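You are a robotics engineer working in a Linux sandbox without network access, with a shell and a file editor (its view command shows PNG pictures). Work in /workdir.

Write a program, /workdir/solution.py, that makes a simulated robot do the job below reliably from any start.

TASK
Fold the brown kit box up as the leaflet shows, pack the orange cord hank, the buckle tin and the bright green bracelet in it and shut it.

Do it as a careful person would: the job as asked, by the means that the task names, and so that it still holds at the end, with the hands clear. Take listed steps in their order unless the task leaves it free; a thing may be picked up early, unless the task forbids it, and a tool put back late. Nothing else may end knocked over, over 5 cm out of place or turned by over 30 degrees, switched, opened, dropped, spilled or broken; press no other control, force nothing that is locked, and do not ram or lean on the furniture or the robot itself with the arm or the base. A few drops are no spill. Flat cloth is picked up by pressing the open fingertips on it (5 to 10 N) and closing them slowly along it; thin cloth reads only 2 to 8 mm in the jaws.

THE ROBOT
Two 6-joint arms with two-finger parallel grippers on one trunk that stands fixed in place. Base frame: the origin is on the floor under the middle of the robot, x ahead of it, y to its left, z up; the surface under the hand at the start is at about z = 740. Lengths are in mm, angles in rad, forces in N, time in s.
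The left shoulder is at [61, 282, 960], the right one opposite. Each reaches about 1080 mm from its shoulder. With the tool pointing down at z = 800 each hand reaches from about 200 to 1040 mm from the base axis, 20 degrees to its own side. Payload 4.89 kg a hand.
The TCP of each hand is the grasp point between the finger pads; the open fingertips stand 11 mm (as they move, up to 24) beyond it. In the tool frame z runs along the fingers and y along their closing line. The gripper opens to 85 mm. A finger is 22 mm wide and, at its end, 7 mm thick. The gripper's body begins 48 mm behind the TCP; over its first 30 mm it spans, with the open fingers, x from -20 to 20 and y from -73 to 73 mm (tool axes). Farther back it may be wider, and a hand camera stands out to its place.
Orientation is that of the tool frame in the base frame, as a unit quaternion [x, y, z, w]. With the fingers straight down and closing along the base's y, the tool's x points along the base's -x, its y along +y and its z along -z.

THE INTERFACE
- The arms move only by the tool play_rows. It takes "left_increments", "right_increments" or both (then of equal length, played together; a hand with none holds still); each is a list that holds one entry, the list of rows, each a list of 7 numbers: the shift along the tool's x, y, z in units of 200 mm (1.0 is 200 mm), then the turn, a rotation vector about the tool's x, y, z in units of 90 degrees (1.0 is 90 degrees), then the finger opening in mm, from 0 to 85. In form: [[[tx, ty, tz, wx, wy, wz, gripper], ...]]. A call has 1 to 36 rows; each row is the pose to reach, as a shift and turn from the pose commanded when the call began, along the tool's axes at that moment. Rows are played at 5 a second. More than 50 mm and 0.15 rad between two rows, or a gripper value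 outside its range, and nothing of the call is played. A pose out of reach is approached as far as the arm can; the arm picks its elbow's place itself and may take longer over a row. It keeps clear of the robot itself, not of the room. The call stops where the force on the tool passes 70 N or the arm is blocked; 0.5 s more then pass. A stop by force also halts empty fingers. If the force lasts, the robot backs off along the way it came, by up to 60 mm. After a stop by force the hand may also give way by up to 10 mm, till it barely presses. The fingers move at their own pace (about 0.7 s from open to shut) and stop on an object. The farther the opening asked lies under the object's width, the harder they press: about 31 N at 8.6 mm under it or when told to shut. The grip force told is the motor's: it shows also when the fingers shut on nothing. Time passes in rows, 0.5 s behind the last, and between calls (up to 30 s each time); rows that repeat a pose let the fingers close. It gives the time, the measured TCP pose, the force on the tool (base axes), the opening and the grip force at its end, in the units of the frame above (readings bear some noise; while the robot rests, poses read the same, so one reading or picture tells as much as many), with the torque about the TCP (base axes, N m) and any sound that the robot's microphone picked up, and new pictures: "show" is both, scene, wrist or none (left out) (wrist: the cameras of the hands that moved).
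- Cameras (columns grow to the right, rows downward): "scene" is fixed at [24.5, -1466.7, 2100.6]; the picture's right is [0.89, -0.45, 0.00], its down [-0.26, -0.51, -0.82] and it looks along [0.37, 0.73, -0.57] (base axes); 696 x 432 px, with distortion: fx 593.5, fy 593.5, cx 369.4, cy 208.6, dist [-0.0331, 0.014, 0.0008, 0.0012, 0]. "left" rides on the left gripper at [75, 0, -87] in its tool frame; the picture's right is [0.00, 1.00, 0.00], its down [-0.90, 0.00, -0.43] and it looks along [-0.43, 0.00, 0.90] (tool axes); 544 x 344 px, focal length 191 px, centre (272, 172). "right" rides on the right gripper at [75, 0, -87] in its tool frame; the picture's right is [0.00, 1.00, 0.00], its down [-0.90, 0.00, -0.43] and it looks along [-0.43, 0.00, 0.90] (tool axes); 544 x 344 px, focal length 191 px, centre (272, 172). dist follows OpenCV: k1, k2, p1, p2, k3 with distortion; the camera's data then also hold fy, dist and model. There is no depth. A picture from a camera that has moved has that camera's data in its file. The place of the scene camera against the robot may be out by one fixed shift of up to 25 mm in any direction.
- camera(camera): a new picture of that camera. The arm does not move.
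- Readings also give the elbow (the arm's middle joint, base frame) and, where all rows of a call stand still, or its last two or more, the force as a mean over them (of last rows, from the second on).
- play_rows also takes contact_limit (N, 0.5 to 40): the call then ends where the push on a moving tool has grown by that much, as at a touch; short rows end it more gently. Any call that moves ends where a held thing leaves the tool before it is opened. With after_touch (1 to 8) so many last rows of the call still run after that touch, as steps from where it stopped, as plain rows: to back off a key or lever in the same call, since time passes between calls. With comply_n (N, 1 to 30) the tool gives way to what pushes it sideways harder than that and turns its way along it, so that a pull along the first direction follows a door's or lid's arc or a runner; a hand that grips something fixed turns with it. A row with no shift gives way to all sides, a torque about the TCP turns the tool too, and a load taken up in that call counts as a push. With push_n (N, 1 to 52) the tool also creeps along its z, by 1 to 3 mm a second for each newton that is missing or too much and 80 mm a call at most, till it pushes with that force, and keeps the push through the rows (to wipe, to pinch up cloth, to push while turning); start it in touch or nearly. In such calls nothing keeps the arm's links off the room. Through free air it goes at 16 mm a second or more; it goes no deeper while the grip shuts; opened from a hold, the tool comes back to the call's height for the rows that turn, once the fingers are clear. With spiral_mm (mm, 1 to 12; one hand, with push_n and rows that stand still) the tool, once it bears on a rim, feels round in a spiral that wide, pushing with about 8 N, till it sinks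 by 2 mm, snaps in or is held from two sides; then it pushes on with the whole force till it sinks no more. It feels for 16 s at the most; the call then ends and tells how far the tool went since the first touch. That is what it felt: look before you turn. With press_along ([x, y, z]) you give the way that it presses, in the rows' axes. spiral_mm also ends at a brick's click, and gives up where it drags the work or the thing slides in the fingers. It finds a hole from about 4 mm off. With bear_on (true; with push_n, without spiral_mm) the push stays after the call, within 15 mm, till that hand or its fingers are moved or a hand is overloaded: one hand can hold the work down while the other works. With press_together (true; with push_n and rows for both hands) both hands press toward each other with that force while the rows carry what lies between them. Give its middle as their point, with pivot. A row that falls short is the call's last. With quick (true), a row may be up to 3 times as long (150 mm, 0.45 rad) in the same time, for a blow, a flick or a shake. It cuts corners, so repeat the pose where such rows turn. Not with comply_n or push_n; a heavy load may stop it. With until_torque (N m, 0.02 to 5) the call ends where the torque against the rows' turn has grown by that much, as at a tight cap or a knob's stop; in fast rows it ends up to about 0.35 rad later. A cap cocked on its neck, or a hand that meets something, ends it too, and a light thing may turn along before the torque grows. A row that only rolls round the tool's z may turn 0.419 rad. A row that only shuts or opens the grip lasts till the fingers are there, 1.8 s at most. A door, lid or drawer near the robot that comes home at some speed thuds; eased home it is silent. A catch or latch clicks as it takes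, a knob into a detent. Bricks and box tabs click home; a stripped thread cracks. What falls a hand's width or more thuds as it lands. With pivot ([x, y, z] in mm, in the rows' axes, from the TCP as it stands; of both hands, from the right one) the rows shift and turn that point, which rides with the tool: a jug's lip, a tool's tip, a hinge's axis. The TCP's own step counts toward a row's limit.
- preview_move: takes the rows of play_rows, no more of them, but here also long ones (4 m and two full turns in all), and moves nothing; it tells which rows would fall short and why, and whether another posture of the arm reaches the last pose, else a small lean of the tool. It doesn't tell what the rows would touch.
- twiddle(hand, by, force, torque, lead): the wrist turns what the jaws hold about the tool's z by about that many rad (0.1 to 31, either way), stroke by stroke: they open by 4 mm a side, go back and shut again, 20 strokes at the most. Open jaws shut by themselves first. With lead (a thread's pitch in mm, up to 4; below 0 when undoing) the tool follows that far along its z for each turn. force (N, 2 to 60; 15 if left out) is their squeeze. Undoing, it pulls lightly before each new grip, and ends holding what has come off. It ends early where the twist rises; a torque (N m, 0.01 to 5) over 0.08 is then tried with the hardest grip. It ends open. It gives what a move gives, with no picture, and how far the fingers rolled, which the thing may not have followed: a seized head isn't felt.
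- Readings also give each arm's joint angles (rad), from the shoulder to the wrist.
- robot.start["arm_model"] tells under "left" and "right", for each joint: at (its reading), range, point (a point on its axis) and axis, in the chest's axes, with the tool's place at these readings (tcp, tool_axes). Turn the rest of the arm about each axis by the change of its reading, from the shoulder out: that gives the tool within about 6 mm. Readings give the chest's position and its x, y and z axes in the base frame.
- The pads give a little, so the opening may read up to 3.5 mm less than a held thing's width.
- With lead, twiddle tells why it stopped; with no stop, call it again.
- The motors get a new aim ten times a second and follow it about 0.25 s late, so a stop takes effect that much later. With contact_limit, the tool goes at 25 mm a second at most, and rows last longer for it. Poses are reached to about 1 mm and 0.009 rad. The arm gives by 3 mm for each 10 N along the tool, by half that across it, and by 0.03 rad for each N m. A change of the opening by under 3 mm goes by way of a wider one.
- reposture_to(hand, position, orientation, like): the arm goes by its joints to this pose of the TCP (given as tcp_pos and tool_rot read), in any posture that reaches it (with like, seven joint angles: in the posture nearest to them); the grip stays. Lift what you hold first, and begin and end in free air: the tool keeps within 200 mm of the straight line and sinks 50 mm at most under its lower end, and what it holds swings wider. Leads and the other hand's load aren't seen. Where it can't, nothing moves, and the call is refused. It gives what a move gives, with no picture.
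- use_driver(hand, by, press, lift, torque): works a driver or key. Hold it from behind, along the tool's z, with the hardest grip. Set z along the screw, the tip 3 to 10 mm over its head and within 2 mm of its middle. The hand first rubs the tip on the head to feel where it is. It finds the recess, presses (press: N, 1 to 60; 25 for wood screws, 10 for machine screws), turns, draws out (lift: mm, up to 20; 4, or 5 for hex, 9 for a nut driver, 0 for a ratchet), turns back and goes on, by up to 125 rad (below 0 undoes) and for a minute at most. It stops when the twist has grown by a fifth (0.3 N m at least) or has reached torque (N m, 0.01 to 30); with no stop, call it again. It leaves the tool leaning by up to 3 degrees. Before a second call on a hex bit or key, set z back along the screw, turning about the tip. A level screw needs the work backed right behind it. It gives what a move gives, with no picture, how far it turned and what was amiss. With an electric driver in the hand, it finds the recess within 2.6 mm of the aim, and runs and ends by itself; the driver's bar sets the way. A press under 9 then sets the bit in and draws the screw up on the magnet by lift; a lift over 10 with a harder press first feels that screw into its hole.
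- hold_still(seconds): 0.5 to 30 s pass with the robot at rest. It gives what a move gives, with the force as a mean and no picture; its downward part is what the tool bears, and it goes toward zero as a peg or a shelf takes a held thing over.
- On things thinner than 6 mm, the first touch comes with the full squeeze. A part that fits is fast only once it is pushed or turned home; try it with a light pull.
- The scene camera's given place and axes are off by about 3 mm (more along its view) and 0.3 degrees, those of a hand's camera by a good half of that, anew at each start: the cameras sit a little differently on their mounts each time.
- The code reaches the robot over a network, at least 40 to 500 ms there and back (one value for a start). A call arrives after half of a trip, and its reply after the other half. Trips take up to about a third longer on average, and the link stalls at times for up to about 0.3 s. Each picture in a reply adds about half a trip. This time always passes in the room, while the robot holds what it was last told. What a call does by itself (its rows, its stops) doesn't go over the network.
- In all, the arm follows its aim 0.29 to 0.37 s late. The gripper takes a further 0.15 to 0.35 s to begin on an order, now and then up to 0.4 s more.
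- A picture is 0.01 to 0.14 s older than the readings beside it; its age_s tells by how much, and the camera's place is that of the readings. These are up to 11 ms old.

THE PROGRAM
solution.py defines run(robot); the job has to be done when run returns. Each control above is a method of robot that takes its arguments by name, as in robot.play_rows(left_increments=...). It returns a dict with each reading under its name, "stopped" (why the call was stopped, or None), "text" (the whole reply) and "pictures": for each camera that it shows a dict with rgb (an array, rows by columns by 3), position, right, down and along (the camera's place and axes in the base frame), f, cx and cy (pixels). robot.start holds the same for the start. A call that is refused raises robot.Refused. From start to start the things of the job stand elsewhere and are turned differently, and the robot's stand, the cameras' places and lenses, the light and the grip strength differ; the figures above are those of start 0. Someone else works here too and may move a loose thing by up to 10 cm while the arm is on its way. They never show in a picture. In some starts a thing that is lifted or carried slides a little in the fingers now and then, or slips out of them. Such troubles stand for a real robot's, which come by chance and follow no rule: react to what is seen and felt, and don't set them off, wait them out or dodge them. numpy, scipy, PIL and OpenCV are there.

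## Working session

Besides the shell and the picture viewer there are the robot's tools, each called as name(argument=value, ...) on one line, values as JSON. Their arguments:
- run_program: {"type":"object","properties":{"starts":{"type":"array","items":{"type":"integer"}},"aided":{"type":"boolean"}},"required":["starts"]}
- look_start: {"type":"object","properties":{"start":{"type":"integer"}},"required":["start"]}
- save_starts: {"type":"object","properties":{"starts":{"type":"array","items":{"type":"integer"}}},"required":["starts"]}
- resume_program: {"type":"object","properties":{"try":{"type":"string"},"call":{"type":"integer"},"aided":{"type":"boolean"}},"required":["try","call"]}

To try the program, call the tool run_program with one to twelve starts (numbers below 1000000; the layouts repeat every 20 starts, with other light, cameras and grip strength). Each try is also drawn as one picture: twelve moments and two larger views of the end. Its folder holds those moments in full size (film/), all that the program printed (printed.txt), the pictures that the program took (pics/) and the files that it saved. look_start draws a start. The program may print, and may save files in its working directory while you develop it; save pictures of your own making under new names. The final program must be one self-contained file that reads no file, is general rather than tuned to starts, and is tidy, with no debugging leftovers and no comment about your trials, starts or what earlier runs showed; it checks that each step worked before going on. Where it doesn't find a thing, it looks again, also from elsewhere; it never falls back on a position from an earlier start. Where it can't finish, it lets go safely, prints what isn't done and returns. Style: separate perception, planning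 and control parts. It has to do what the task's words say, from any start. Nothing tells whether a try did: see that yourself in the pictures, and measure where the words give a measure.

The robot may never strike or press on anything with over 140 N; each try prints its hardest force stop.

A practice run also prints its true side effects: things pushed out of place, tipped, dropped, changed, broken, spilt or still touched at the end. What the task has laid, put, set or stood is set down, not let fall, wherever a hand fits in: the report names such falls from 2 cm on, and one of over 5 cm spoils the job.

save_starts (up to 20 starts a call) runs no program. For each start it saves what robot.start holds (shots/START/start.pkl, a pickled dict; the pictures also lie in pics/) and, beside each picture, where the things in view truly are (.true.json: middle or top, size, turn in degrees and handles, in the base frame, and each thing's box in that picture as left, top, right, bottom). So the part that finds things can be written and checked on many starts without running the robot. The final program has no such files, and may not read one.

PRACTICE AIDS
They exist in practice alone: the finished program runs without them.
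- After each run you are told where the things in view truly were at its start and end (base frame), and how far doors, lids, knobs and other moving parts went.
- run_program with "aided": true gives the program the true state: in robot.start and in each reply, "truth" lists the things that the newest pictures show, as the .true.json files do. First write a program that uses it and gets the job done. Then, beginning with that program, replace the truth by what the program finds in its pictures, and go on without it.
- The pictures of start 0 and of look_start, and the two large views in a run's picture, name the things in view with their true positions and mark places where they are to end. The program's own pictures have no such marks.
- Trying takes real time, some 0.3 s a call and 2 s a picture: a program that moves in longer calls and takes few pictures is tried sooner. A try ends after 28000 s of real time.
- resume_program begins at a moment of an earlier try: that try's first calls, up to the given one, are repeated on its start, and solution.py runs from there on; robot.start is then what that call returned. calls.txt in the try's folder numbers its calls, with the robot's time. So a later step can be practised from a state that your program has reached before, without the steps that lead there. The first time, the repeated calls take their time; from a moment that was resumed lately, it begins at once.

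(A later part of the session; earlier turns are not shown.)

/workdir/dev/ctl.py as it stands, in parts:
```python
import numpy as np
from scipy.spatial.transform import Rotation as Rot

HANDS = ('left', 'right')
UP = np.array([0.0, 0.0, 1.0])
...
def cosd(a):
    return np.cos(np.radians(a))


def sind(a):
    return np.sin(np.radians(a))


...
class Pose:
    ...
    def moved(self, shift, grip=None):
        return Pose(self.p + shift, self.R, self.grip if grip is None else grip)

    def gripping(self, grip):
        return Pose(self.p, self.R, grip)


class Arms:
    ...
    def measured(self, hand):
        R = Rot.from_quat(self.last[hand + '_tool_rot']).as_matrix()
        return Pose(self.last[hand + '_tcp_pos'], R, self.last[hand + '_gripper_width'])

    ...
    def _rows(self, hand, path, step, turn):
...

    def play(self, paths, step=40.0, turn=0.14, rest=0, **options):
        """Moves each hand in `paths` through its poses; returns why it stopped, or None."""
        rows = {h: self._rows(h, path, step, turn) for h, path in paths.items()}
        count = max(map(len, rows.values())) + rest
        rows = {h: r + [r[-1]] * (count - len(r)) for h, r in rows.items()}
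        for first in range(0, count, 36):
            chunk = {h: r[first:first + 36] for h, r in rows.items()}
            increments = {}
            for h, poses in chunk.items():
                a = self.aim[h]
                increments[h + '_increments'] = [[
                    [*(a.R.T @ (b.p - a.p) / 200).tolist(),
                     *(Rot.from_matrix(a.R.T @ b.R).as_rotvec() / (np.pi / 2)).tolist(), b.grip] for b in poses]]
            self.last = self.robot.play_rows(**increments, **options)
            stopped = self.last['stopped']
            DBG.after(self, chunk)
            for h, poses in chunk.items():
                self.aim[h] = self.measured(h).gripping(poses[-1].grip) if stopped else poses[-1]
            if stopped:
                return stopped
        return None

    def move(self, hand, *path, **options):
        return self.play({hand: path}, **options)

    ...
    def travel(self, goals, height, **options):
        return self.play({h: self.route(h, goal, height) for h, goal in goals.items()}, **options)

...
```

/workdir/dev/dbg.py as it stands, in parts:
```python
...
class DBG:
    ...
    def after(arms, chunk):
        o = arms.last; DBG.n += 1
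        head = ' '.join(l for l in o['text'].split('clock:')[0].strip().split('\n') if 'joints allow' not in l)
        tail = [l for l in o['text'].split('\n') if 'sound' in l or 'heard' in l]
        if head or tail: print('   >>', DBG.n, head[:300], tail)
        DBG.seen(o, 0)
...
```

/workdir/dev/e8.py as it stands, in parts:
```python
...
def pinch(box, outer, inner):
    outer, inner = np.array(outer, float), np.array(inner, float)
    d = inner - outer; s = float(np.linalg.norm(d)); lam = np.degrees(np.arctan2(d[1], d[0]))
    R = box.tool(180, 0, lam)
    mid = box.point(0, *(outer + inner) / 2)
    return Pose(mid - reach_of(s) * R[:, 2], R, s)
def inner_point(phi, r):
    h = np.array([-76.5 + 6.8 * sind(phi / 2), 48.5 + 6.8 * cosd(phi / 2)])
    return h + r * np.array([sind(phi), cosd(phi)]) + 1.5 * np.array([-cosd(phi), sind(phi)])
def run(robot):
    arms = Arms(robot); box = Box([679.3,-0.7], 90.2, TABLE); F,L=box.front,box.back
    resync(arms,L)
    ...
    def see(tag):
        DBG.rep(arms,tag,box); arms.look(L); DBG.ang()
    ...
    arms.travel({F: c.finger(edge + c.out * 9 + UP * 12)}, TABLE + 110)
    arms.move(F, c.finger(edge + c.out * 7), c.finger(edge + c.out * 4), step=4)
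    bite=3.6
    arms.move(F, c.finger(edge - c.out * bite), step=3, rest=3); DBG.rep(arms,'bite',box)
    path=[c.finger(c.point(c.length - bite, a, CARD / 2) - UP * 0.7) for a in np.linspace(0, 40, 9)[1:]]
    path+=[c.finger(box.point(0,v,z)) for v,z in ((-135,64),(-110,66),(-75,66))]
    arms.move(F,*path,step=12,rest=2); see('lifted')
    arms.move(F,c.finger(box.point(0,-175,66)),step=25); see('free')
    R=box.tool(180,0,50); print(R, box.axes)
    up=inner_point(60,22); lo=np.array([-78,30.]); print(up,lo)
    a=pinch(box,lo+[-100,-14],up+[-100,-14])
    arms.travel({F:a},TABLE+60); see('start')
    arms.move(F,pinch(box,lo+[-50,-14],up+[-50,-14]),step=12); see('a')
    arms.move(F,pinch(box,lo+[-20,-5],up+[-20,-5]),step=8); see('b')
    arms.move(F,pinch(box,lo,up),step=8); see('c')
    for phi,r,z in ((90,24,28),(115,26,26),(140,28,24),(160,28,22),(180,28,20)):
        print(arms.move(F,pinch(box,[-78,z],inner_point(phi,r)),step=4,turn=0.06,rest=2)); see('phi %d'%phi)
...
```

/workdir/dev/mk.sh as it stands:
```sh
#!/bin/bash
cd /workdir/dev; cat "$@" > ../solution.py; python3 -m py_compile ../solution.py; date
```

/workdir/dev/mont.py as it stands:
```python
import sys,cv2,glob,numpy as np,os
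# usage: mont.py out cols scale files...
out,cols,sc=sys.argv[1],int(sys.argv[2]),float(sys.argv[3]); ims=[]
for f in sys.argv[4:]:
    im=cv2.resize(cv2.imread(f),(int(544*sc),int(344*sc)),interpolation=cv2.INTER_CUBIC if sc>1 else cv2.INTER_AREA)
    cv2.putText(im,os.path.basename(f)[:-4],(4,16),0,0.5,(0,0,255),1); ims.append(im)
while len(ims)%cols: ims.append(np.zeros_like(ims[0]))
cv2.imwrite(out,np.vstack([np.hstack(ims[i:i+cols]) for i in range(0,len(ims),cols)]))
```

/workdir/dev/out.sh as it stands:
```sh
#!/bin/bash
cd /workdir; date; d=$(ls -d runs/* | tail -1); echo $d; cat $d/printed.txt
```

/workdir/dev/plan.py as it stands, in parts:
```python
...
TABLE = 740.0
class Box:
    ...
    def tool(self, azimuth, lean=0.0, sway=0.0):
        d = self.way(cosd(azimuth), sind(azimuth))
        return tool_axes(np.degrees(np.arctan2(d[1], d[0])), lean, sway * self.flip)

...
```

resume_program(try="008_start4", call=47, aided=true)

```text
start 4: the program ran to its end; ended at 185 s after 35 calls; force stops 0; side effects: none; picture: runs/010_start4/film.png
truly, at the start (base frame, mm): brown kit box middle [810.0, -25.0, 741.0], turned 7.0 degrees; orange cord hank middle [893.0, 331.0, 750.0], turned -47.0 degrees; brown kit box inside top [809.0, -24.0, 743.0], turned 7.0 degrees; buckle tin middle [967.0, -237.0, 749.0], turned -52.0 degrees; bright green bracelet middle [784.0, -339.0, 749.0], turned -34.0 degrees; brown kit box left lid wing middle [686.0, 159.0, 741.0], turned to 0.0 degrees (shut 90.0, open 0.0); brown kit box left back ear middle [688.0, 60.0, 741.0], turned to 0.0 degrees (shut 90.0, open 0.0); brown kit box left side middle [700.0, -39.0, 741.0], turned to 0.0 degrees (shut 90.0, open 0.0); brown kit box lid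 middle [785.0, 168.0, 741.0], turned to 0.0 degrees (shut 90.0, open 0.0); brown kit box lid flap middle [774.0, 258.0, 741.0], turned to 0.0 degrees (shut 90.0, open 0.0); brown kit box back wall middle [797.0, 74.0, 741.0], turned to -0.0 degrees (shut 90.0, open 0.0); brown kit box left front ear middle [713.0, -141.0, 741.0], turned to -0.0 degrees (shut 90.0, open 0.0)
truly, at the end (base frame, mm): brown kit box middle [681.0, -5.0, 741.0], turned 0.0 degrees; orange cord hank middle [893.0, 331.0, 750.0], turned -47.0 degrees; brown kit box inside top [681.0, -3.0, 743.0], turned 0.0 degrees; buckle tin middle [967.0, -237.0, 749.0], turned -52.0 degrees; bright green bracelet middle [784.0, -339.0, 749.0], turned -34.0 degrees; brown kit box back wall middle [681.0, 95.0, 742.0], turned to 0.0 degrees (shut 90.0, open 0.0); brown kit box inner wall middle [680.0, -107.0, 807.0], turned to 1.3 degrees (shut 90.0, open 0.0); brown kit box left back ear middle [609.0, 79.0, 772.0], turned to 65.3 degrees (shut 90.0, open 0.0); brown kit box right back ear middle [753.0, 79.0, 772.0], turned to 64.4 degrees (shut 90.0, open 0.0); brown kit box front wall middle [680.0, -97.0, 759.0], turned to 49.2 degrees (shut 90.0, open 0.0); brown kit box left front ear middle [612.0, -88.0, 773.0], turned to 71.1 degrees (shut 90.0, open 0.0); brown kit box right front ear middle [749.0, -88.0, 773.0], turned to 71.3 degrees (shut 90.0, open 0.0); brown kit box left side middle [586.0, -5.0, 764.0], turned to 70.1 degrees (shut 90.0, open 0.0); brown kit box right side middle [775.0, -6.0, 764.0], turned to 70.4 degrees (shut 90.0, open 0.0); brown kit box lid middle [682.0, 190.0, 742.0], turned to -0.0 degrees (shut 90.0, open 0.0); brown kit box left lid wing middle [582.0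, 194.0, 742.0], turned to 0.4 degrees (shut 90.0, open 0.0)
truly, parts that move: brown kit box left lid wing turns from 90 (shut) to 0 (open) degrees: 0 at the start, 0 to 0.4 on the way, 0.4 at the end; brown kit box left back ear turns from 90 (shut) to 0 (open) degrees: 0 at the start, 0 to 65.6 on the way, 65.3 at the end; brown kit box left side turns from 90 (shut) to 0 (open) degrees: 0 at the start, 0 to 91.7 on the way, 70.1 at the end; brown kit box lid turns from 90 (shut) to 0 (open) degrees: 0 at the start, -0.1 to 0 on the way, -0 at the end; brown kit box lid flap turns from 90 (shut) to 0 (open) degrees: 0 at the start, 0 to 0 on the way, 0 at the end; brown kit box back wall turns from 90 (shut) to 0 (open) degrees: -0 at the start, -0 to 0.2 on the way, 0 at the end; brown kit box left front ear turns from 90 (shut) to 0 (open) degrees: -0 at the start, -0 to 117.7 on the way, 71.1 at the end; brown kit box right side turns from 90 (shut) to 0 (open) degrees: 68.8 at the start, 68.8 to 91.7 on the way, 70.4 at the end
1, 'rbe': 64.7, 'lbe': 65.6, 'lfe': 111.6, 'rfe': 111.2, 'right side': 75.4, 'left side': 75.1} [([680.0, 1.0, 741.0], 1.0, 0)]
None
#22 phi 115 t172.3 | l tip[ 0.6 54.6  9. ] e[ 3.2  1.9 14.2] F[1.5 0.5 3.2] w0.0 | r tip[  0.6 -63.3  43.4] e[ 0.5 -2.   9.9] F[-5.2 -6.5 20.8] w37.7
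#23  {'wall top': 68.1, 'inner wall': 10.2, 'front wall': 93.1, 'rbe': 64.7, 'lbe': 65.6, 'lfe': 116.8, 'rfe': 116.1, 'right side': 82.6, 'left side': 82.4} [([680.0, 1.0, 741.0], 1.0, 0)]
None
#24 phi 140 t174.8 | l tip[-0.1 54.4  9.1] e[ 2.5  1.6 14.3] F[0.6 0.7 1.6] w0.0 | r tip[  0.9 -62.7  47.4] e[ 0.8  0.9 20.4] F[-8.9 -2.7 40.6] w30.8
#25  {'wall top': 70.2, 'inner wall': 14.7, 'front wall': 92.2, 'lbe': 65.6, 'rbe': 64.7, 'lfe': 117.7, 'rfe': 116.8, 'left side': 84.4, 'right side': 84.5} [([680.0, 1.0, 741.0], 1.0, 0)]
None
#26 phi 160 t176.9 | l tip[-0.1 54.   9.1] e[ 2.6  1.3 14.3] F[ 0.2 -0.4  1. ] w0.0 | r tip[  1.3 -64.1  44.7] e[ 1.2  3.4 21.6] F[-7.4  1.3 43.1] w24.8
#27  {'wall top': 86.1, 'inner wall': 12.9, 'front wall': 89.5, 'lbe': 65.5, 'rbe': 64.6, 'lfe': 115.0, 'rfe': 113.9, 'left side': 91.7, 'right side': 91.7} [([680.0, 1.0, 741.0], 1.0, 0)]
None
#28 phi 180 t178.9 | l tip[-0.2 54.1  9.1] e[ 2.5  1.4 14.3] F[ 0.1 -0.4  0.8] w0.0 | r tip[  1.4 -64.5  45.1] e[ 1.3  7.4 24.5] F[-8.5 11.8 47.4] w24.8
#29  {'wall top': 86.2, 'inner wall': 13.3, 'front wall': 89.3, 'lbe': 65.5, 'rbe': 64.6, 'lfe': 114.0, 'rfe': 113.2, 'left side': 91.7, 'right side': 91.7} [([680.0, 1.0, 741.0], 1.0, 0)]
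#30 squeeze t180.8 | l tip[-0.2 54.1  9.1] e[ 2.5  1.4 14.3] F[ 0.4 -0.2  1.1] w0.0 | r tip[  1.6 -64.8  45.1] e[ 1.5  7.1 24.5] F[-8.6 11.5 47.3] w24.8
#31  {'wall top': 86.4, 'inner wall': 13.7, 'front wall': 89.1, 'lbe': 65.5, 'rbe': 64.6, 'lfe': 113.0, 'rfe': 112.4, 'left side': 91.7, 'right side': 91.7} [([680.0, 0.0, 741.0], 1.0, 0)]
#32 open t182.7 | l tip[ 0.7 53.7  9.1] e[ 3.4  1.  14.3] F[-0.  -0.1  1.9] w0.0 | r tip[  1.6 -73.7  26.1] e[ 1.5 -0.6  5.6] F[-3.1  5.6 27.9] w39.0
#33  {'wall top': 92.9, 'inner wall': 5.7, 'front wall': 86.0, 'lbe': 65.4, 'lfe': 91.4, 'rfe': 90.8, 'rbe': 64.5, 'left side': 89.5, 'right side': 89.4} [([681.0, -7.0, 741.0], 0.0, 0)]
#34 off t184.3 | l tip[ 1.  54.   9.3] e[ 3.7  1.2 14.5] F[-1.   0.7 -0.4] w0.0 | r tip[ -0.1 -74.5  74.7] e[0. 0. 0.] F[ 0.9 -0.5 -0.4] w26.0
#35  {'wall top': 50.6, 'lbe': 65.3, 'rbe': 64.4, 'front wall': 49.3, 'lfe': 71.2, 'rfe': 71.5, 'left side': 70.1, 'right side': 70.5} [([681.0, -5.0, 741.0], 0.0, 0)]
```

```bash
cd /workdir; dev/out.sh | cut -c1-330 | head -30; ls runs/010_start4/pics; python3 dev/mont.py tmp/a.png 3 1 $(ls runs/010_start4/pics/*left.png | tail -12)
```

```text
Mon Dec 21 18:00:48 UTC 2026
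runs/010_start4
#7 bite t150.4 | l tip[ 0.  53.5  8.5] e[ 2.7  0.7 13.7] F[-1.   0.9 27.9] w0.0 | r tip[  -0.5 -186.4   -0.2] e[-0.4 -3.7  0.5] F[-1.1 -8.3  1.6] w0.1
#8 lifted t154.9 | l tip[ 0.1 53.7  8.5] e[ 2.8  0.9 13.7] F[-1.1  0.9 27.6] w0.0 | r tip[ -0.2 -87.4  67.5] e[-0.2 -1.3  1.5] F[-0.3 -2.2  2.5] w0.1
#9  {'inner wall': 11.8, 'wall top': 78.9, 'front wall': 48.1, 'rbe': 64.7, 'lbe': 65.6, 'lfe': 78.7, 'rfe': 78.7, 'right side': 68.9, 'left side': 68.8} [([679.0, -1.0, 741.0], 1.0, 0)]
#10 free t157.7 | l tip[ 0.1 53.6  8.5] e[ 2.8  0.9 13.7] F[-0.5 -0.1 27.6] w0.0 | r tip[  -0.6 -185.7   67. ] e[-0.6  0.3  1. ] F[-0.  -0.2 -0.4] w0.1
#11  {'rbe': 64.7, 'lbe': 65.6, 'wall top': 39.8, 'right side': 68.9, 'left side': 68.9, 'front wall': 21.4, 'lfe': 65.2, 'rfe': 64.7} [([679.0, -1.0, 741.0], 1.0, 0)]
[[-1.  -0.  -0. ]
 [-0.   0.6  0.8]
 [ 0.   0.8 -0.6]] [[ 1. -0.  0.]
 [ 0.  1.  0.]
 [-0.  0.  1.]]
[-54.8  66.7] [-78.  30.]
#12 start t161.8 | l tip[ 0.1 53.6  8.5] e[ 2.8  0.9 13.7] F[ 0.   1.1 29. ] w0.0 | r tip[   0.7 -164.6   33.3] e[ 0.8 -0.   0.1] F[-0.7  0.6 -0.5] w43.3
#13  {'wall top': 39.8, 'rbe': 64.7, 'lbe': 65.6, 'front wall': 21.4, 'right side': 68.9, 'left side': 68.8, 'lfe': 65.2, 'rfe': 64.7} [([679.0, -1.0, 741.0], 1.0, 0)]
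#14 a t163.9 | l tip[ 0.1 53.6  8.5] e[ 2.8  0.9 13.7] F[-1.8  0.  28.1] w0.0 | r tip[  -0.  -115.    33.7] e[ 0.  -0.4  0.5] F[ 0.2 -2.7  2.3] w43.7
#15  {'wall top': 74.4, 'inner wall': 6.5, 'front wall': 36.2, 'rbe': 64.7, 'lbe': 65.6, 'lfe': 65.2, 'rfe': 64.7, 'right side': 68.9, 'left side': 68.8} [([679.0, -1.0, 741.0], 1.0, 0)]
#16 b t165.8 | l tip[ 0.1 53.6  8.5] e[ 2.8  0.9 13.7] F[-0.9  0.9 27.3] w0.0 | r tip[  0.3 -85.1  42.4] e[ 0.3 -0.5  0.2] F[ 0.6 -3.   1.6] w43.4
#17  {'wall top': 67.9, 'inner wall': 6.4, 'front wall': 67.1, 'rbe': 64.7, 'lbe': 65.6, 'lfe': 86.1, 'rfe': 86.0, 'right side': 68.8, 'left side': 68.7} [([679.0, 0.0, 741.0], 1.0, 0)]
#18 c t167.6 | l tip[ 0.1 53.7  8.5] e[ 2.8  1.  13.7] F[-0.2  1.1 27. ] w0.0 | r tip[  0.1 -65.6  47.7] e[ 0.1 -0.9  0.6] F[-0.3 -4.1  2. ] w43.6
#19  {'wall top': 54.1, 'inner wall': 4.4, 'front wall': 85.7, 'rbe': 64.7, 'lbe': 65.6, 'lfe': 102.8, 'rfe': 102.8, 'right side': 69.3, 'left side': 69.3} [([679.0, 0.0, 741.0], 1.0, 0)]
stopped in row 5 (right hand): the held thing left the tool; the commanded pose is now the measured one
#20 phi 90 t169.5 | l tip[ 0.7 54.6  9. ] e[ 3.3  1.8 14.2] F[-0.3  0.4  3.4] w0.0 | r tip[  0.8 -63.2  44.3] e[0. 0. 0.] F[ 0.6 -2.   1.5] w40.7
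#21  {'wall top': 55.3, 'inner wall': 4.1, 'front wall': 93.1, 'rbe': 64.7, 'lbe': 65.6, 'lfe': 111.6, 'rfe': 111.2, 'right side': 75.4, 'left side': 75.1} [([680.0, 1.0, 741.0], 1.0, 0)]
None
#22 phi 115 t172.3 | l tip[ 0.6 54.6  9. ] e[ 3.2  1.9 14.2] F[1.5 0.5 3.2] w0.0 | r tip[  0.6 -63.3  43.4] e[ 0.5 -2.   9.9] F[-5.2 -6.5 20.8] w37.7
#23  {'wall top': 68.1, 'inner wall': 10.2, 'front wall': 93.1, 'rbe': 64.7, 'lbe': 65.6, 'lfe': 116.8, 'rfe': 116.1, 'right side': 82.6, 'left side': 82.4} [([680.0, 1.0, 741.0], 1.0, 0)]
None
#24 phi 140 t174.8 | l tip[-0.1 54.4  9.1] e[ 2.5  1.6 14.3] F[0.6 0.7 1.6] w0.0 | r tip[  0.9 -62.7  47.4] e[ 0.8  0.9 20.4] F[-8.9 -2.7 40.6] w30.8
#25  {'wall top': 70.2, 'inner wall': 14.7, 'front wall': 92.2, 'lbe': 65.6, 'rbe': 64.7, 'lfe': 117.7, 'rfe': 116.8, 'left side': 84.4, 'right side': 84.5} [([680.0, 1.0, 741.0], 1.0, 0)]
067_left.json
067_left.png
078_left.json
078_left.png
080_left.json
080_left.png
082_left.json
082_left.png
085_left.json
085_left.png
087_left.json
087_left.png
089_left.json
089_left.png
091_left.json
091_left.png
093_left.json
093_left.png
096_left.json
096_left.png
098_left.json
098_left.png
100_left.json
100_left.png
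102_left.json
102_left.png
104_left.json
104_left.png
107_left.json
107_left.png
```

View /workdir/tmp/a.png

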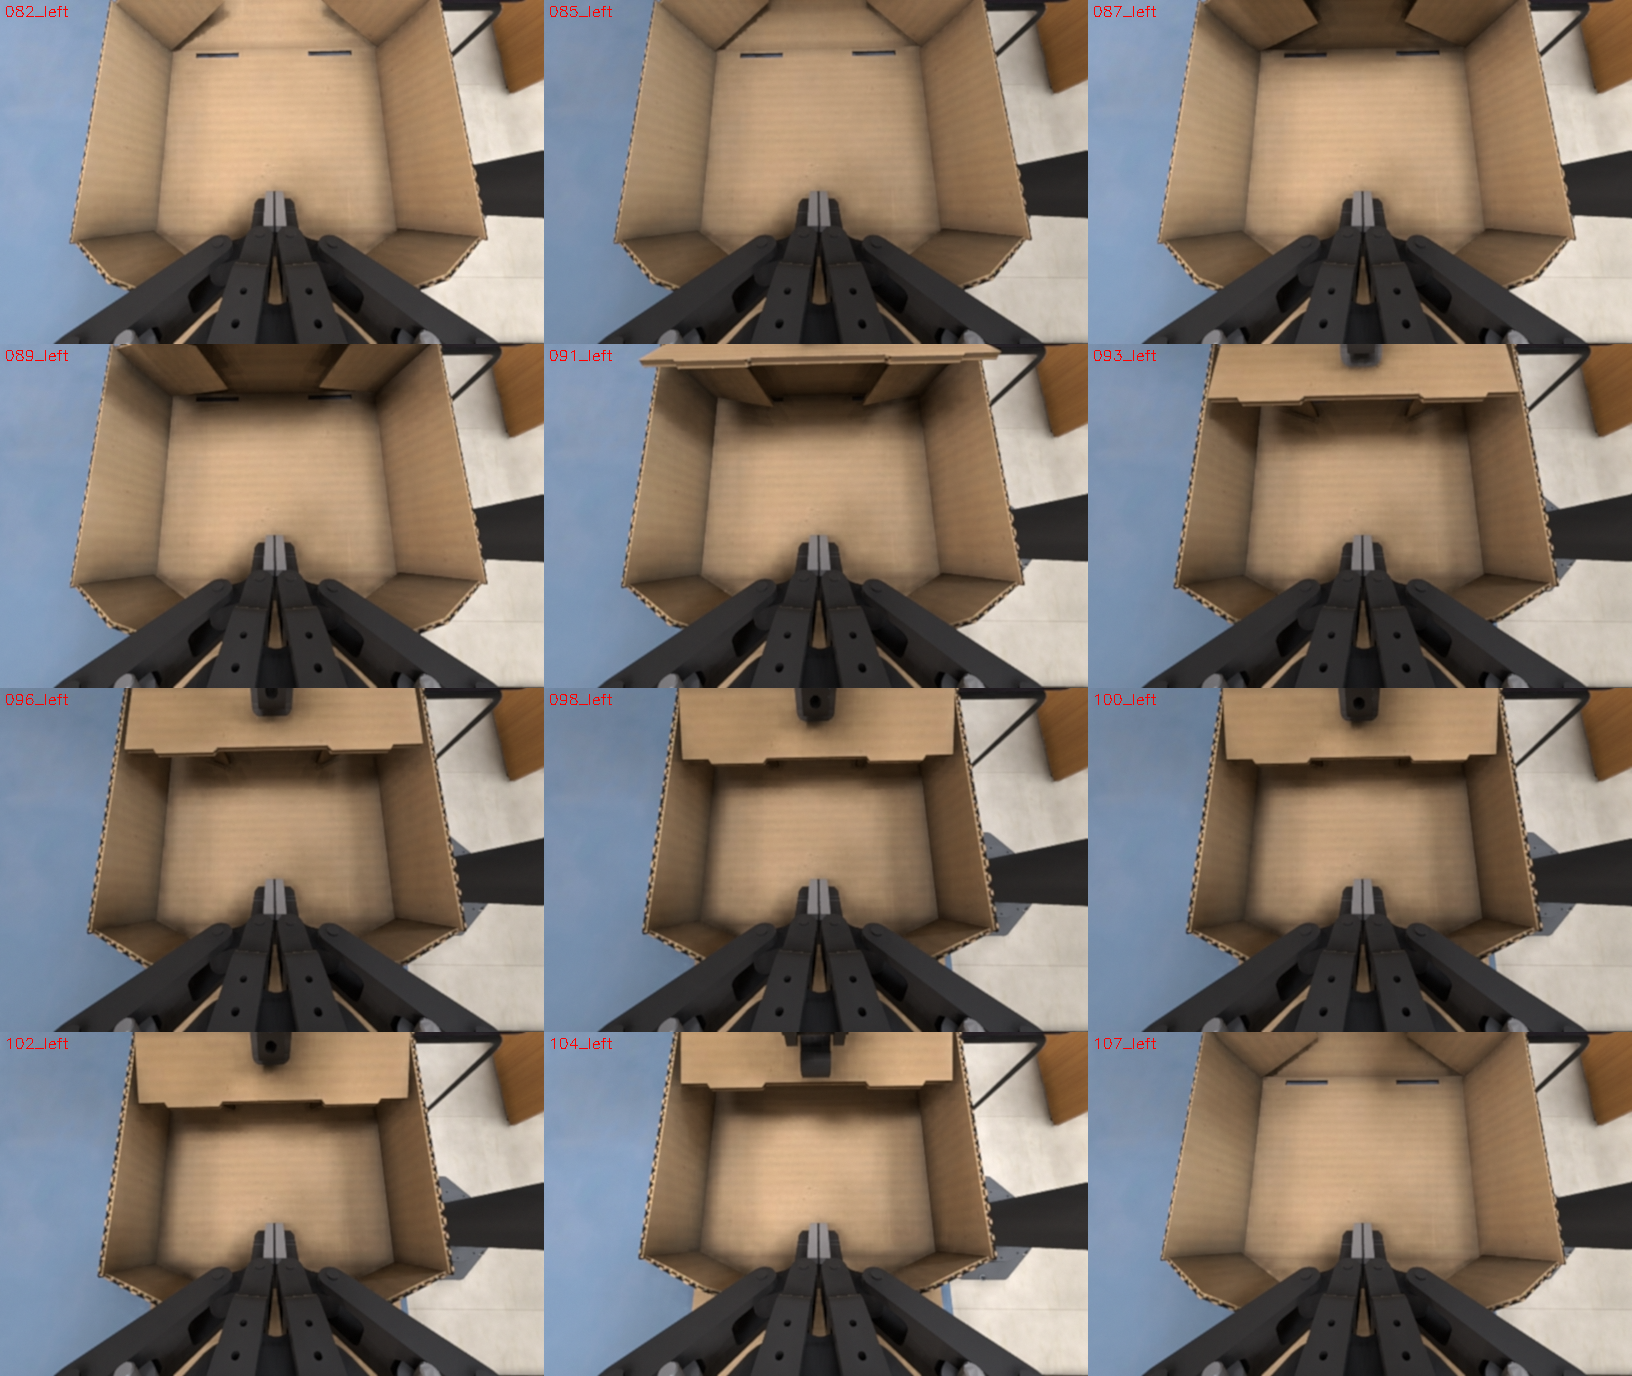

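```bash
cd /workdir; python3 - <<'EOF'
import re
s=open('dev/ctl.py').read()
a=s.index("    def play(self"); b=s.index("    def move(self")
s=s[:a]+'''    def _send(self, rows, options):
        increments = {}
        for hand, poses in rows.items():
            a = self.aim[hand]
            increments[hand + '_increments'] = [[
                [*(a.R.T @ (b.p - a.p) / 200).tolist(),
                 *(Rot.from_matrix(a.R.T @ b.R).as_rotvec() / (np.pi / 2)).tolist(), b.grip] for b in poses]]
        self.last = self.robot.play_rows(**increments, **options)
        DBG.after(self, rows)
        stopped = self.last['stopped']
        for hand in HANDS:
            aim = rows[hand][-1] if hand in rows else self.aim[hand]
            self.aim[hand] = self.measured(hand).gripping(aim.grip) if stopped else aim
        return stopped

    def play(self, paths, step=40.0, turn=0.14, rest=0, insist=False, **options):
        """Moves each hand in `paths` through its poses; returns why it stopped, or None.
        With `insist`, card that slips past the fingers does not end the move."""
        rows = {h: self._rows(h, path, step, turn) for h, path in paths.items()}
        count = max(map(len, rows.values())) + rest
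        rows = {h: r + [r[-1]] * (count - len(r)) for h, r in rows.items()}
        idle = {h: [self.aim[h]] * count for h in HANDS if h not in rows}
        done = 0
        while done < count:
            stopped = self._send({h: r[done:done + 36] for h, r in rows.items()}, options)
            if stopped and not (insist and 'left the tool' in stopped):
                return stopped
            if stopped:
                rows.update(idle)
                row = re.search(r'row (\\d+)', stopped)
                done += max(1, int(row.group(1)) - 1) if row else 1
            else:
                done += 36
        return None

'''+s[b:]
s=s.replace("import numpy as np\n","import re\n\nimport numpy as np\n",1)
open('dev/ctl.py','w').write(s)
s=open('dev/e8.py').read()
a=s.index("def inner_point"); b=s.index("def run")
s=s[:a]+'''def inner_point(phi, r):
    a2=min(phi,90)
    h = np.array([-76.5 + 6.8 * sind(a2), 48.5 + 6.8 * cosd(a2)])
    return h + r * np.array([sind(phi), cosd(phi)]) + 1.5 * np.array([-cosd(phi), sind(phi)])
'''+s[b:]
a=s.index("    R=box.tool(180,0,50)")
s=s[:a]+'''    up=inner_point(70,30); lo=np.array([-78,27.]); print(up,lo)
    a=pinch(box,lo+[-110,-12],up+[-110,-12])
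    arms.travel({F:a},TABLE+60)
    arms.move(F,pinch(box,lo+[-50,-10],up+[-50,-10]),pinch(box,lo+[-20,-4],up+[-20,-4]),step=12,insist=True); see('b')
    arms.move(F,pinch(box,lo,up),step=8,insist=True); see('c')
    for phi,r,z in ((90,34,24),(105,34,22),(120,34,20),(150,34,18),(165,34,17),(180,34,15)):
        print(arms.move(F,pinch(box,[-78,z],inner_point(phi,r)),step=4,turn=0.06,rest=2,insist=True)); see('phi %d'%phi)
    arms.move(F,arms.aim[F].gripping(0),rest=3,insist=True); see('squeeze'); print(arms.last['text'])
    arms.move(F,arms.aim[F].gripping(25),rest=3,insist=True); see('open')
    arms.move(F,arms.aim[F].moved(UP*80),insist=True); see('off')
'''
open('dev/e8.py','w').write(s)
EOF
dev/mk.sh ctl.py dbg.py plan.py common.py e8.py
```

```text
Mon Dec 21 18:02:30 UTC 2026
```

resume_program(try="008_start4", call=47, aided=true)

```text
start 4: the program ran to its end; ended at 191 s after 35 calls; force stops 2, the hardest at 73 N; side effects: kit box is still touched; picture: runs/011_start4/film.png
truly, at the start (base frame, mm): brown kit box middle [810.0, -25.0, 741.0], turned 7.0 degrees; orange cord hank middle [893.0, 331.0, 750.0], turned -47.0 degrees; brown kit box inside top [809.0, -24.0, 743.0], turned 7.0 degrees; buckle tin middle [967.0, -237.0, 749.0], turned -52.0 degrees; bright green bracelet middle [784.0, -339.0, 749.0], turned -34.0 degrees; brown kit box left lid wing middle [686.0, 159.0, 741.0], turned to 0.0 degrees (shut 90.0, open 0.0); brown kit box left back ear middle [688.0, 60.0, 741.0], turned to 0.0 degrees (shut 90.0, open 0.0); brown kit box left side middle [700.0, -39.0, 741.0], turned to 0.0 degrees (shut 90.0, open 0.0); brown kit box lid middle [785.0, 168.0, 741.0], turned to 0.0 degrees (shut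 90.0, open 0.0); brown kit box lid flap middle [774.0, 258.0, 741.0], turned to 0.0 degrees (shut 90.0, open 0.0); brown kit box back wall middle [797.0, 74.0, 741.0], turned to -0.0 degrees (shut 90.0, open 0.0); brown kit box left front ear middle [713.0, -141.0, 741.0], turned to -0.0 degrees (shut 90.0, open 0.0)
truly, at the end (base frame, mm): brown kit box middle [681.0, -1.0, 741.0], turned 1.0 degrees; orange cord hank middle [893.0, 331.0, 750.0], turned -47.0 degrees; brown kit box inside top [681.0, 1.0, 743.0], turned 1.0 degrees; buckle tin middle [967.0, -237.0, 749.0], turned -52.0 degrees; bright green bracelet middle [784.0, -339.0, 749.0], turned -34.0 degrees; brown kit box back wall middle [680.0, 100.0, 742.0], turned to 0.1 degrees (shut 90.0, open 0.0); brown kit box right back ear middle [751.0, 85.0, 771.0], turned to 64.6 degrees (shut 90.0, open 0.0); brown kit box left back ear middle [608.0, 82.0, 772.0], turned to 65.5 degrees (shut 90.0, open 0.0); brown kit box inner wall middle [683.0, -95.0, 808.0], turned to 8.7 degrees (shut 90.0, open 0.0); brown kit box right side middle [775.0, 1.0, 764.0], turned to 70.9 degrees (shut 90.0, open 0.0); brown kit box wall top middle [683.0, -104.0, 783.0], turned to 47.6 degrees (shut 90.0, open 0.0); brown kit box left side middle [587.0, -2.0, 764.0], turned to 70.5 degrees (shut 90.0, open 0.0); brown kit box lid middle [678.0, 195.0, 742.0], turned to -0.1 degrees (shut 90.0, open 0.0); brown kit box front wall middle [683.0, -91.0, 761.0], turned to 54.0 degrees (shut 90.0, open 0.0); brown kit box right front ear middle [750.0, -79.0, 773.0], turned to 77.3 degrees (shut 90.0, open 0.0); brown kit box left front ear middle [615.0, -81.0, 773.0], turned to 77.3 degrees (shut 90.0, open 0.0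)
truly, parts that move: brown kit box left lid wing turns from 90 (shut) to 0 (open) degrees: 0 at the start, 0 to 0 on the way, 0 at the end; brown kit box left back ear turns from 90 (shut) to 0 (open) degrees: 0 at the start, 0 to 65.6 on the way, 65.5 at the end; brown kit box left side turns from 90 (shut) to 0 (open) degrees: 0 at the start, 0 to 89.6 on the way, 70.5 at the end; brown kit box lid turns from 90 (shut) to 0 (open) degrees: 0 at the start, -0.2 to 0 on the way, -0.1 at the end; brown kit box lid flap turns from 90 (shut) to 0 (open) degrees: 0 at the start, 0 to 0 on the way, 0 at the end; brown kit box back wall turns from 90 (shut) to 0 (open) degrees: -0 at the start, -0 to 0.3 on the way, 0.1 at the end; brown kit box left front ear turns from 90 (shut) to 0 (open) degrees: -0 at the start, -0 to 131 on the way, 77.3 at the end; brown kit box right side turns from 90 (shut) to 0 (open) degrees: 68.8 at the start, 68.8 to 89.3 on the way, 70.9 at the end
: 124.7, 'lfe': 126.8, 'right side': 85.0, 'left side': 84.8} [([681.0, -1.0, 741.0], 1.0, 0)]
stopped in row 12 (right hand): the force on the tool passed its limit at 73 N (the readings are from after the stop); the commanded pose is now the measured one
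#28 phi 180 t183.4 | l tip[ 2.5 54.   9. ] e[0. 0. 0.] F[ 2.1 -0.9  2.7] w0.0 | r tip[  3.3 -62.4  50.2] e[0. 0. 0.] F[-8.6 17.6 67.2] w7.6
#29  {'inner wall': 9.7, 'wall top': 86.0, 'front wall': 87.0, 'rbe': 64.6, 'lbe': 65.5, 'rfe': 109.1, 'lfe': 113.6, 'right side': 89.0, 'left side': 89.2} [([681.0, -1.0, 741.0], 1.0, 0)]
#30 squeeze t185.8 | l tip[ 2.6 54.   9. ] e[ 0.1 -0.   0. ] F[-0.5  0.6  2.9] w0.0 | r tip[  3.5 -62.4  50.3] e[0.3 0.1 0.1] F[-2.4 -1.1  8.7] w0.2
#31  {'wall top': 81.8, 'inner wall': 10.2, 'front wall': 90.9, 'rbe': 64.6, 'lbe': 65.5, 'rfe': 110.3, 'lfe': 114.3, 'right side': 88.7, 'left side': 88.9} [([681.0, -1.0, 741.0], 1.0, 0)]
clock: 185.8
left_tcp_pos: [681.3, 67.2, 768.5]
left_tool_rot: [0.674, -0.673, 0.221, 0.21]
left_wrist_force: [-0.4, 0.3, 3.2]
left_mean force: [-0.48, 0.61, 2.91]
left_torque: [0.01, 0.03, -0.04]
left_gripper_width: 0.0
left_finger_force: 13.9
left_joint angles: [0.124, 0.777, 0.0, 1.702, 2.587, 0.96, 1.731]
left_elbow: [358.7, 375.6, 1264.1]
right_tcp_pos: [682.8, -62.5, 814.3]
right_tool_rot: [-0.006, 1.0, -0.012, 0.005]
right_wrist_force: [-2.6, -1.0, 8.6]
right_mean force: [-2.42, -1.06, 8.72]
right_torque: [-0.05, 0.11, -0.02]
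right_gripper_width: 0.2
right_finger_force: 14.5
right_joint angles: [0.342, 0.728, 0.0, 1.443, 2.173, 1.597, 0.332]
right_elbow: [326.0, -316.2, 1275.4]
right joints allow a turn about the tool's z of: [2.618, -3.316]
chest position: [-0.2, 0.1, 960.0]
chest axes: [[1.0, 0.0, 0.0003], [0.0, 1.0, 0.0], [-0.0003, 0.0, 1.0]]
stops so far: 2, the hardest at 73 N
#32 open t189.5 | l tip[ 2.6 54.   8.9] e[ 0.1 -0.  -0.1] F[-0.8  0.7  3. ] w0.0 | r tip[  3.6 -63.   53.5] e[ 0.3 -0.5  3.3] F[ 0.4 -1.4  2.7] w25.9
#33  {'inner wall': 12.3, 'wall top': 67.9, 'front wall': 91.1, 'rbe': 64.6, 'lbe': 65.5, 'rfe': 100.5, 'lfe': 105.0, 'right side': 85.0, 'left side': 84.2} [([681.0, -1.0, 741.0], 1.0, 0)]
#34 off t191.1 | l tip[ 2.7 53.9  8.9] e[ 0.2 -0.  -0.1] F[0.  1.4 2.4] w0.0 | r tip[  4.3 -61.  126.3] e[ 1.   1.5 -3.9] F[ 0.3 -0.7  0.6] w24.5
#35  {'rbe': 64.6, 'lbe': 65.5, 'inner wall': 8.7, 'right side': 70.9, 'wall top': 47.6, 'left side': 70.5, 'front wall': 54.0, 'rfe': 77.3, 'lfe': 77.3} [([681.0, -1.0, 741.0], 1.0, 0)]
```

```bash
cd /workdir; dev/out.sh | cut -c1-330 | head -22; python3 dev/mont.py tmp/a.png 3 1 $(ls runs/011_start4/pics/*left.png | tail -9)
```

```text
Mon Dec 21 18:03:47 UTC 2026
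runs/011_start4
#8 bite t152.0 | l tip[ 0.7 53.3  8.5] e[ 2.9  0.7 14.9] F[-1.3  0.7 29.9] w0.0 | r tip[  -0.6 -186.3    0.1] e[-0.5 -3.6  0.8] F[-0.1 -8.  -0. ] w0.1
#9 lifted t156.4 | l tip[ 0.7 53.5  8.5] e[ 2.9  0.9 14.9] F[-1.1  1.1 29.8] w0.0 | r tip[ -0.7 -86.6  67.2] e[-0.7 -0.4  1.2] F[-0.8 -2.6  1.8] w0.1
#10  {'inner wall': 11.3, 'wall top': 80.8, 'front wall': 47.6, 'rbe': 64.7, 'lbe': 65.6, 'lfe': 79.6, 'rfe': 79.6, 'right side': 68.8, 'left side': 68.8} [([679.0, -1.0, 741.0], 1.0, 0)]
#11 free t159.4 | l tip[ 0.8 53.5  8.5] e[ 3.   0.9 14.9] F[-0.7  0.4 29.3] w0.0 | r tip[   0.4 -185.7   65.7] e[ 0.4  0.4 -0.3] F[ 0.1 -0.   0.4] w0.1
#12  {'rbe': 64.7, 'lbe': 65.6, 'wall top': 41.4, 'right side': 69.0, 'left side': 68.9, 'front wall': 21.2, 'lfe': 65.2, 'rfe': 64.7} [([679.0, -1.0, 741.0], 1.0, 0)]
[-42.4  62.5] [-78.  27.]
#14 b t166.1 | l tip[ 0.8 53.5  8.5] e[ 3.   0.9 14.9] F[-0.5  0.  30.3] w0.0 | r tip[ -0.  -77.9  39.1] e[-0.  -0.   0.7] F[ 0.6 -2.5  3.9] w50.8
#15  {'wall top': 73.9, 'front wall': 76.6, 'inner wall': 6.6, 'rbe': 64.7, 'lbe': 65.6, 'lfe': 108.1, 'rfe': 108.0, 'right side': 69.6, 'left side': 69.5} [([679.0, -1.0, 741.0], 1.0, 0)]
#16 c t167.8 | l tip[ 0.8 53.5  8.5] e[ 3.   0.9 14.9] F[-0.7  0.6 30.3] w0.0 | r tip[  0.3 -58.   42.9] e[ 0.2 -0.   0.5] F[-0.5 -2.5  1.7] w50.8
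#17  {'wall top': 60.2, 'inner wall': 4.6, 'front wall': 92.7, 'rbe': 64.7, 'lbe': 65.6, 'lfe': 117.2, 'rfe': 117.0, 'right side': 73.5, 'left side': 73.4} [([679.0, -1.0, 741.0], 1.0, 0)]
None
#18 phi 90 t170.1 | l tip[ 0.8 53.6  8.5] e[ 3.   0.9 14.9] F[ 0.2  0.8 29.4] w0.0 | r tip[  0.2 -55.8  41.3] e[ 0.2 -0.9  6.7] F[-4.  -4.6 15.2] w52.7
#19  {'wall top': 60.9, 'inner wall': 9.3, 'front wall': 96.3, 'rbe': 64.7, 'lbe': 65.6, 'lfe': 125.7, 'rfe': 125.7, 'right side': 77.2, 'left side': 77.1} [([679.0, -1.0, 741.0], 1.0, 0)]
None
#20 phi 105 t172.7 | l tip[ 0.8 53.6  8.4] e[ 3.   0.9 14.9] F[ 1.4  1.1 28.5] w0.0 | r tip[  0.3 -56.2  42.4] e[ 0.3 -0.7 12.8] F[-7.4 -3.6 27.2] w49.6
#21  {'wall top': 63.0, 'inner wall': 12.0, 'front wall': 95.8, 'rbe': 64.7, 'lbe': 65.6, 'lfe': 128.0, 'rfe': 128.0, 'right side': 79.0, 'left side': 78.9} [([679.0, 0.0, 741.0], 1.0, 0)]
None
#22 phi 120 t175.2 | l tip[ 0.8 53.6  8.4] e[ 3.   0.9 14.9] F[ 1.9  0.8 28. ] w0.0 | r tip[  0.6 -56.3  43.5] e[ 0.6  1.  18.4] F[-9.3 -2.  38.5] w45.9
#23  {'wall top': 65.5, 'inner wall': 13.6, 'front wall': 95.1, 'rbe': 64.7, 'lbe': 65.5, 'lfe': 129.8, 'rfe': 129.8, 'right side': 80.8, 'left side': 80.7} [([679.0, 0.0, 741.0], 1.0, 0)]
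None
```

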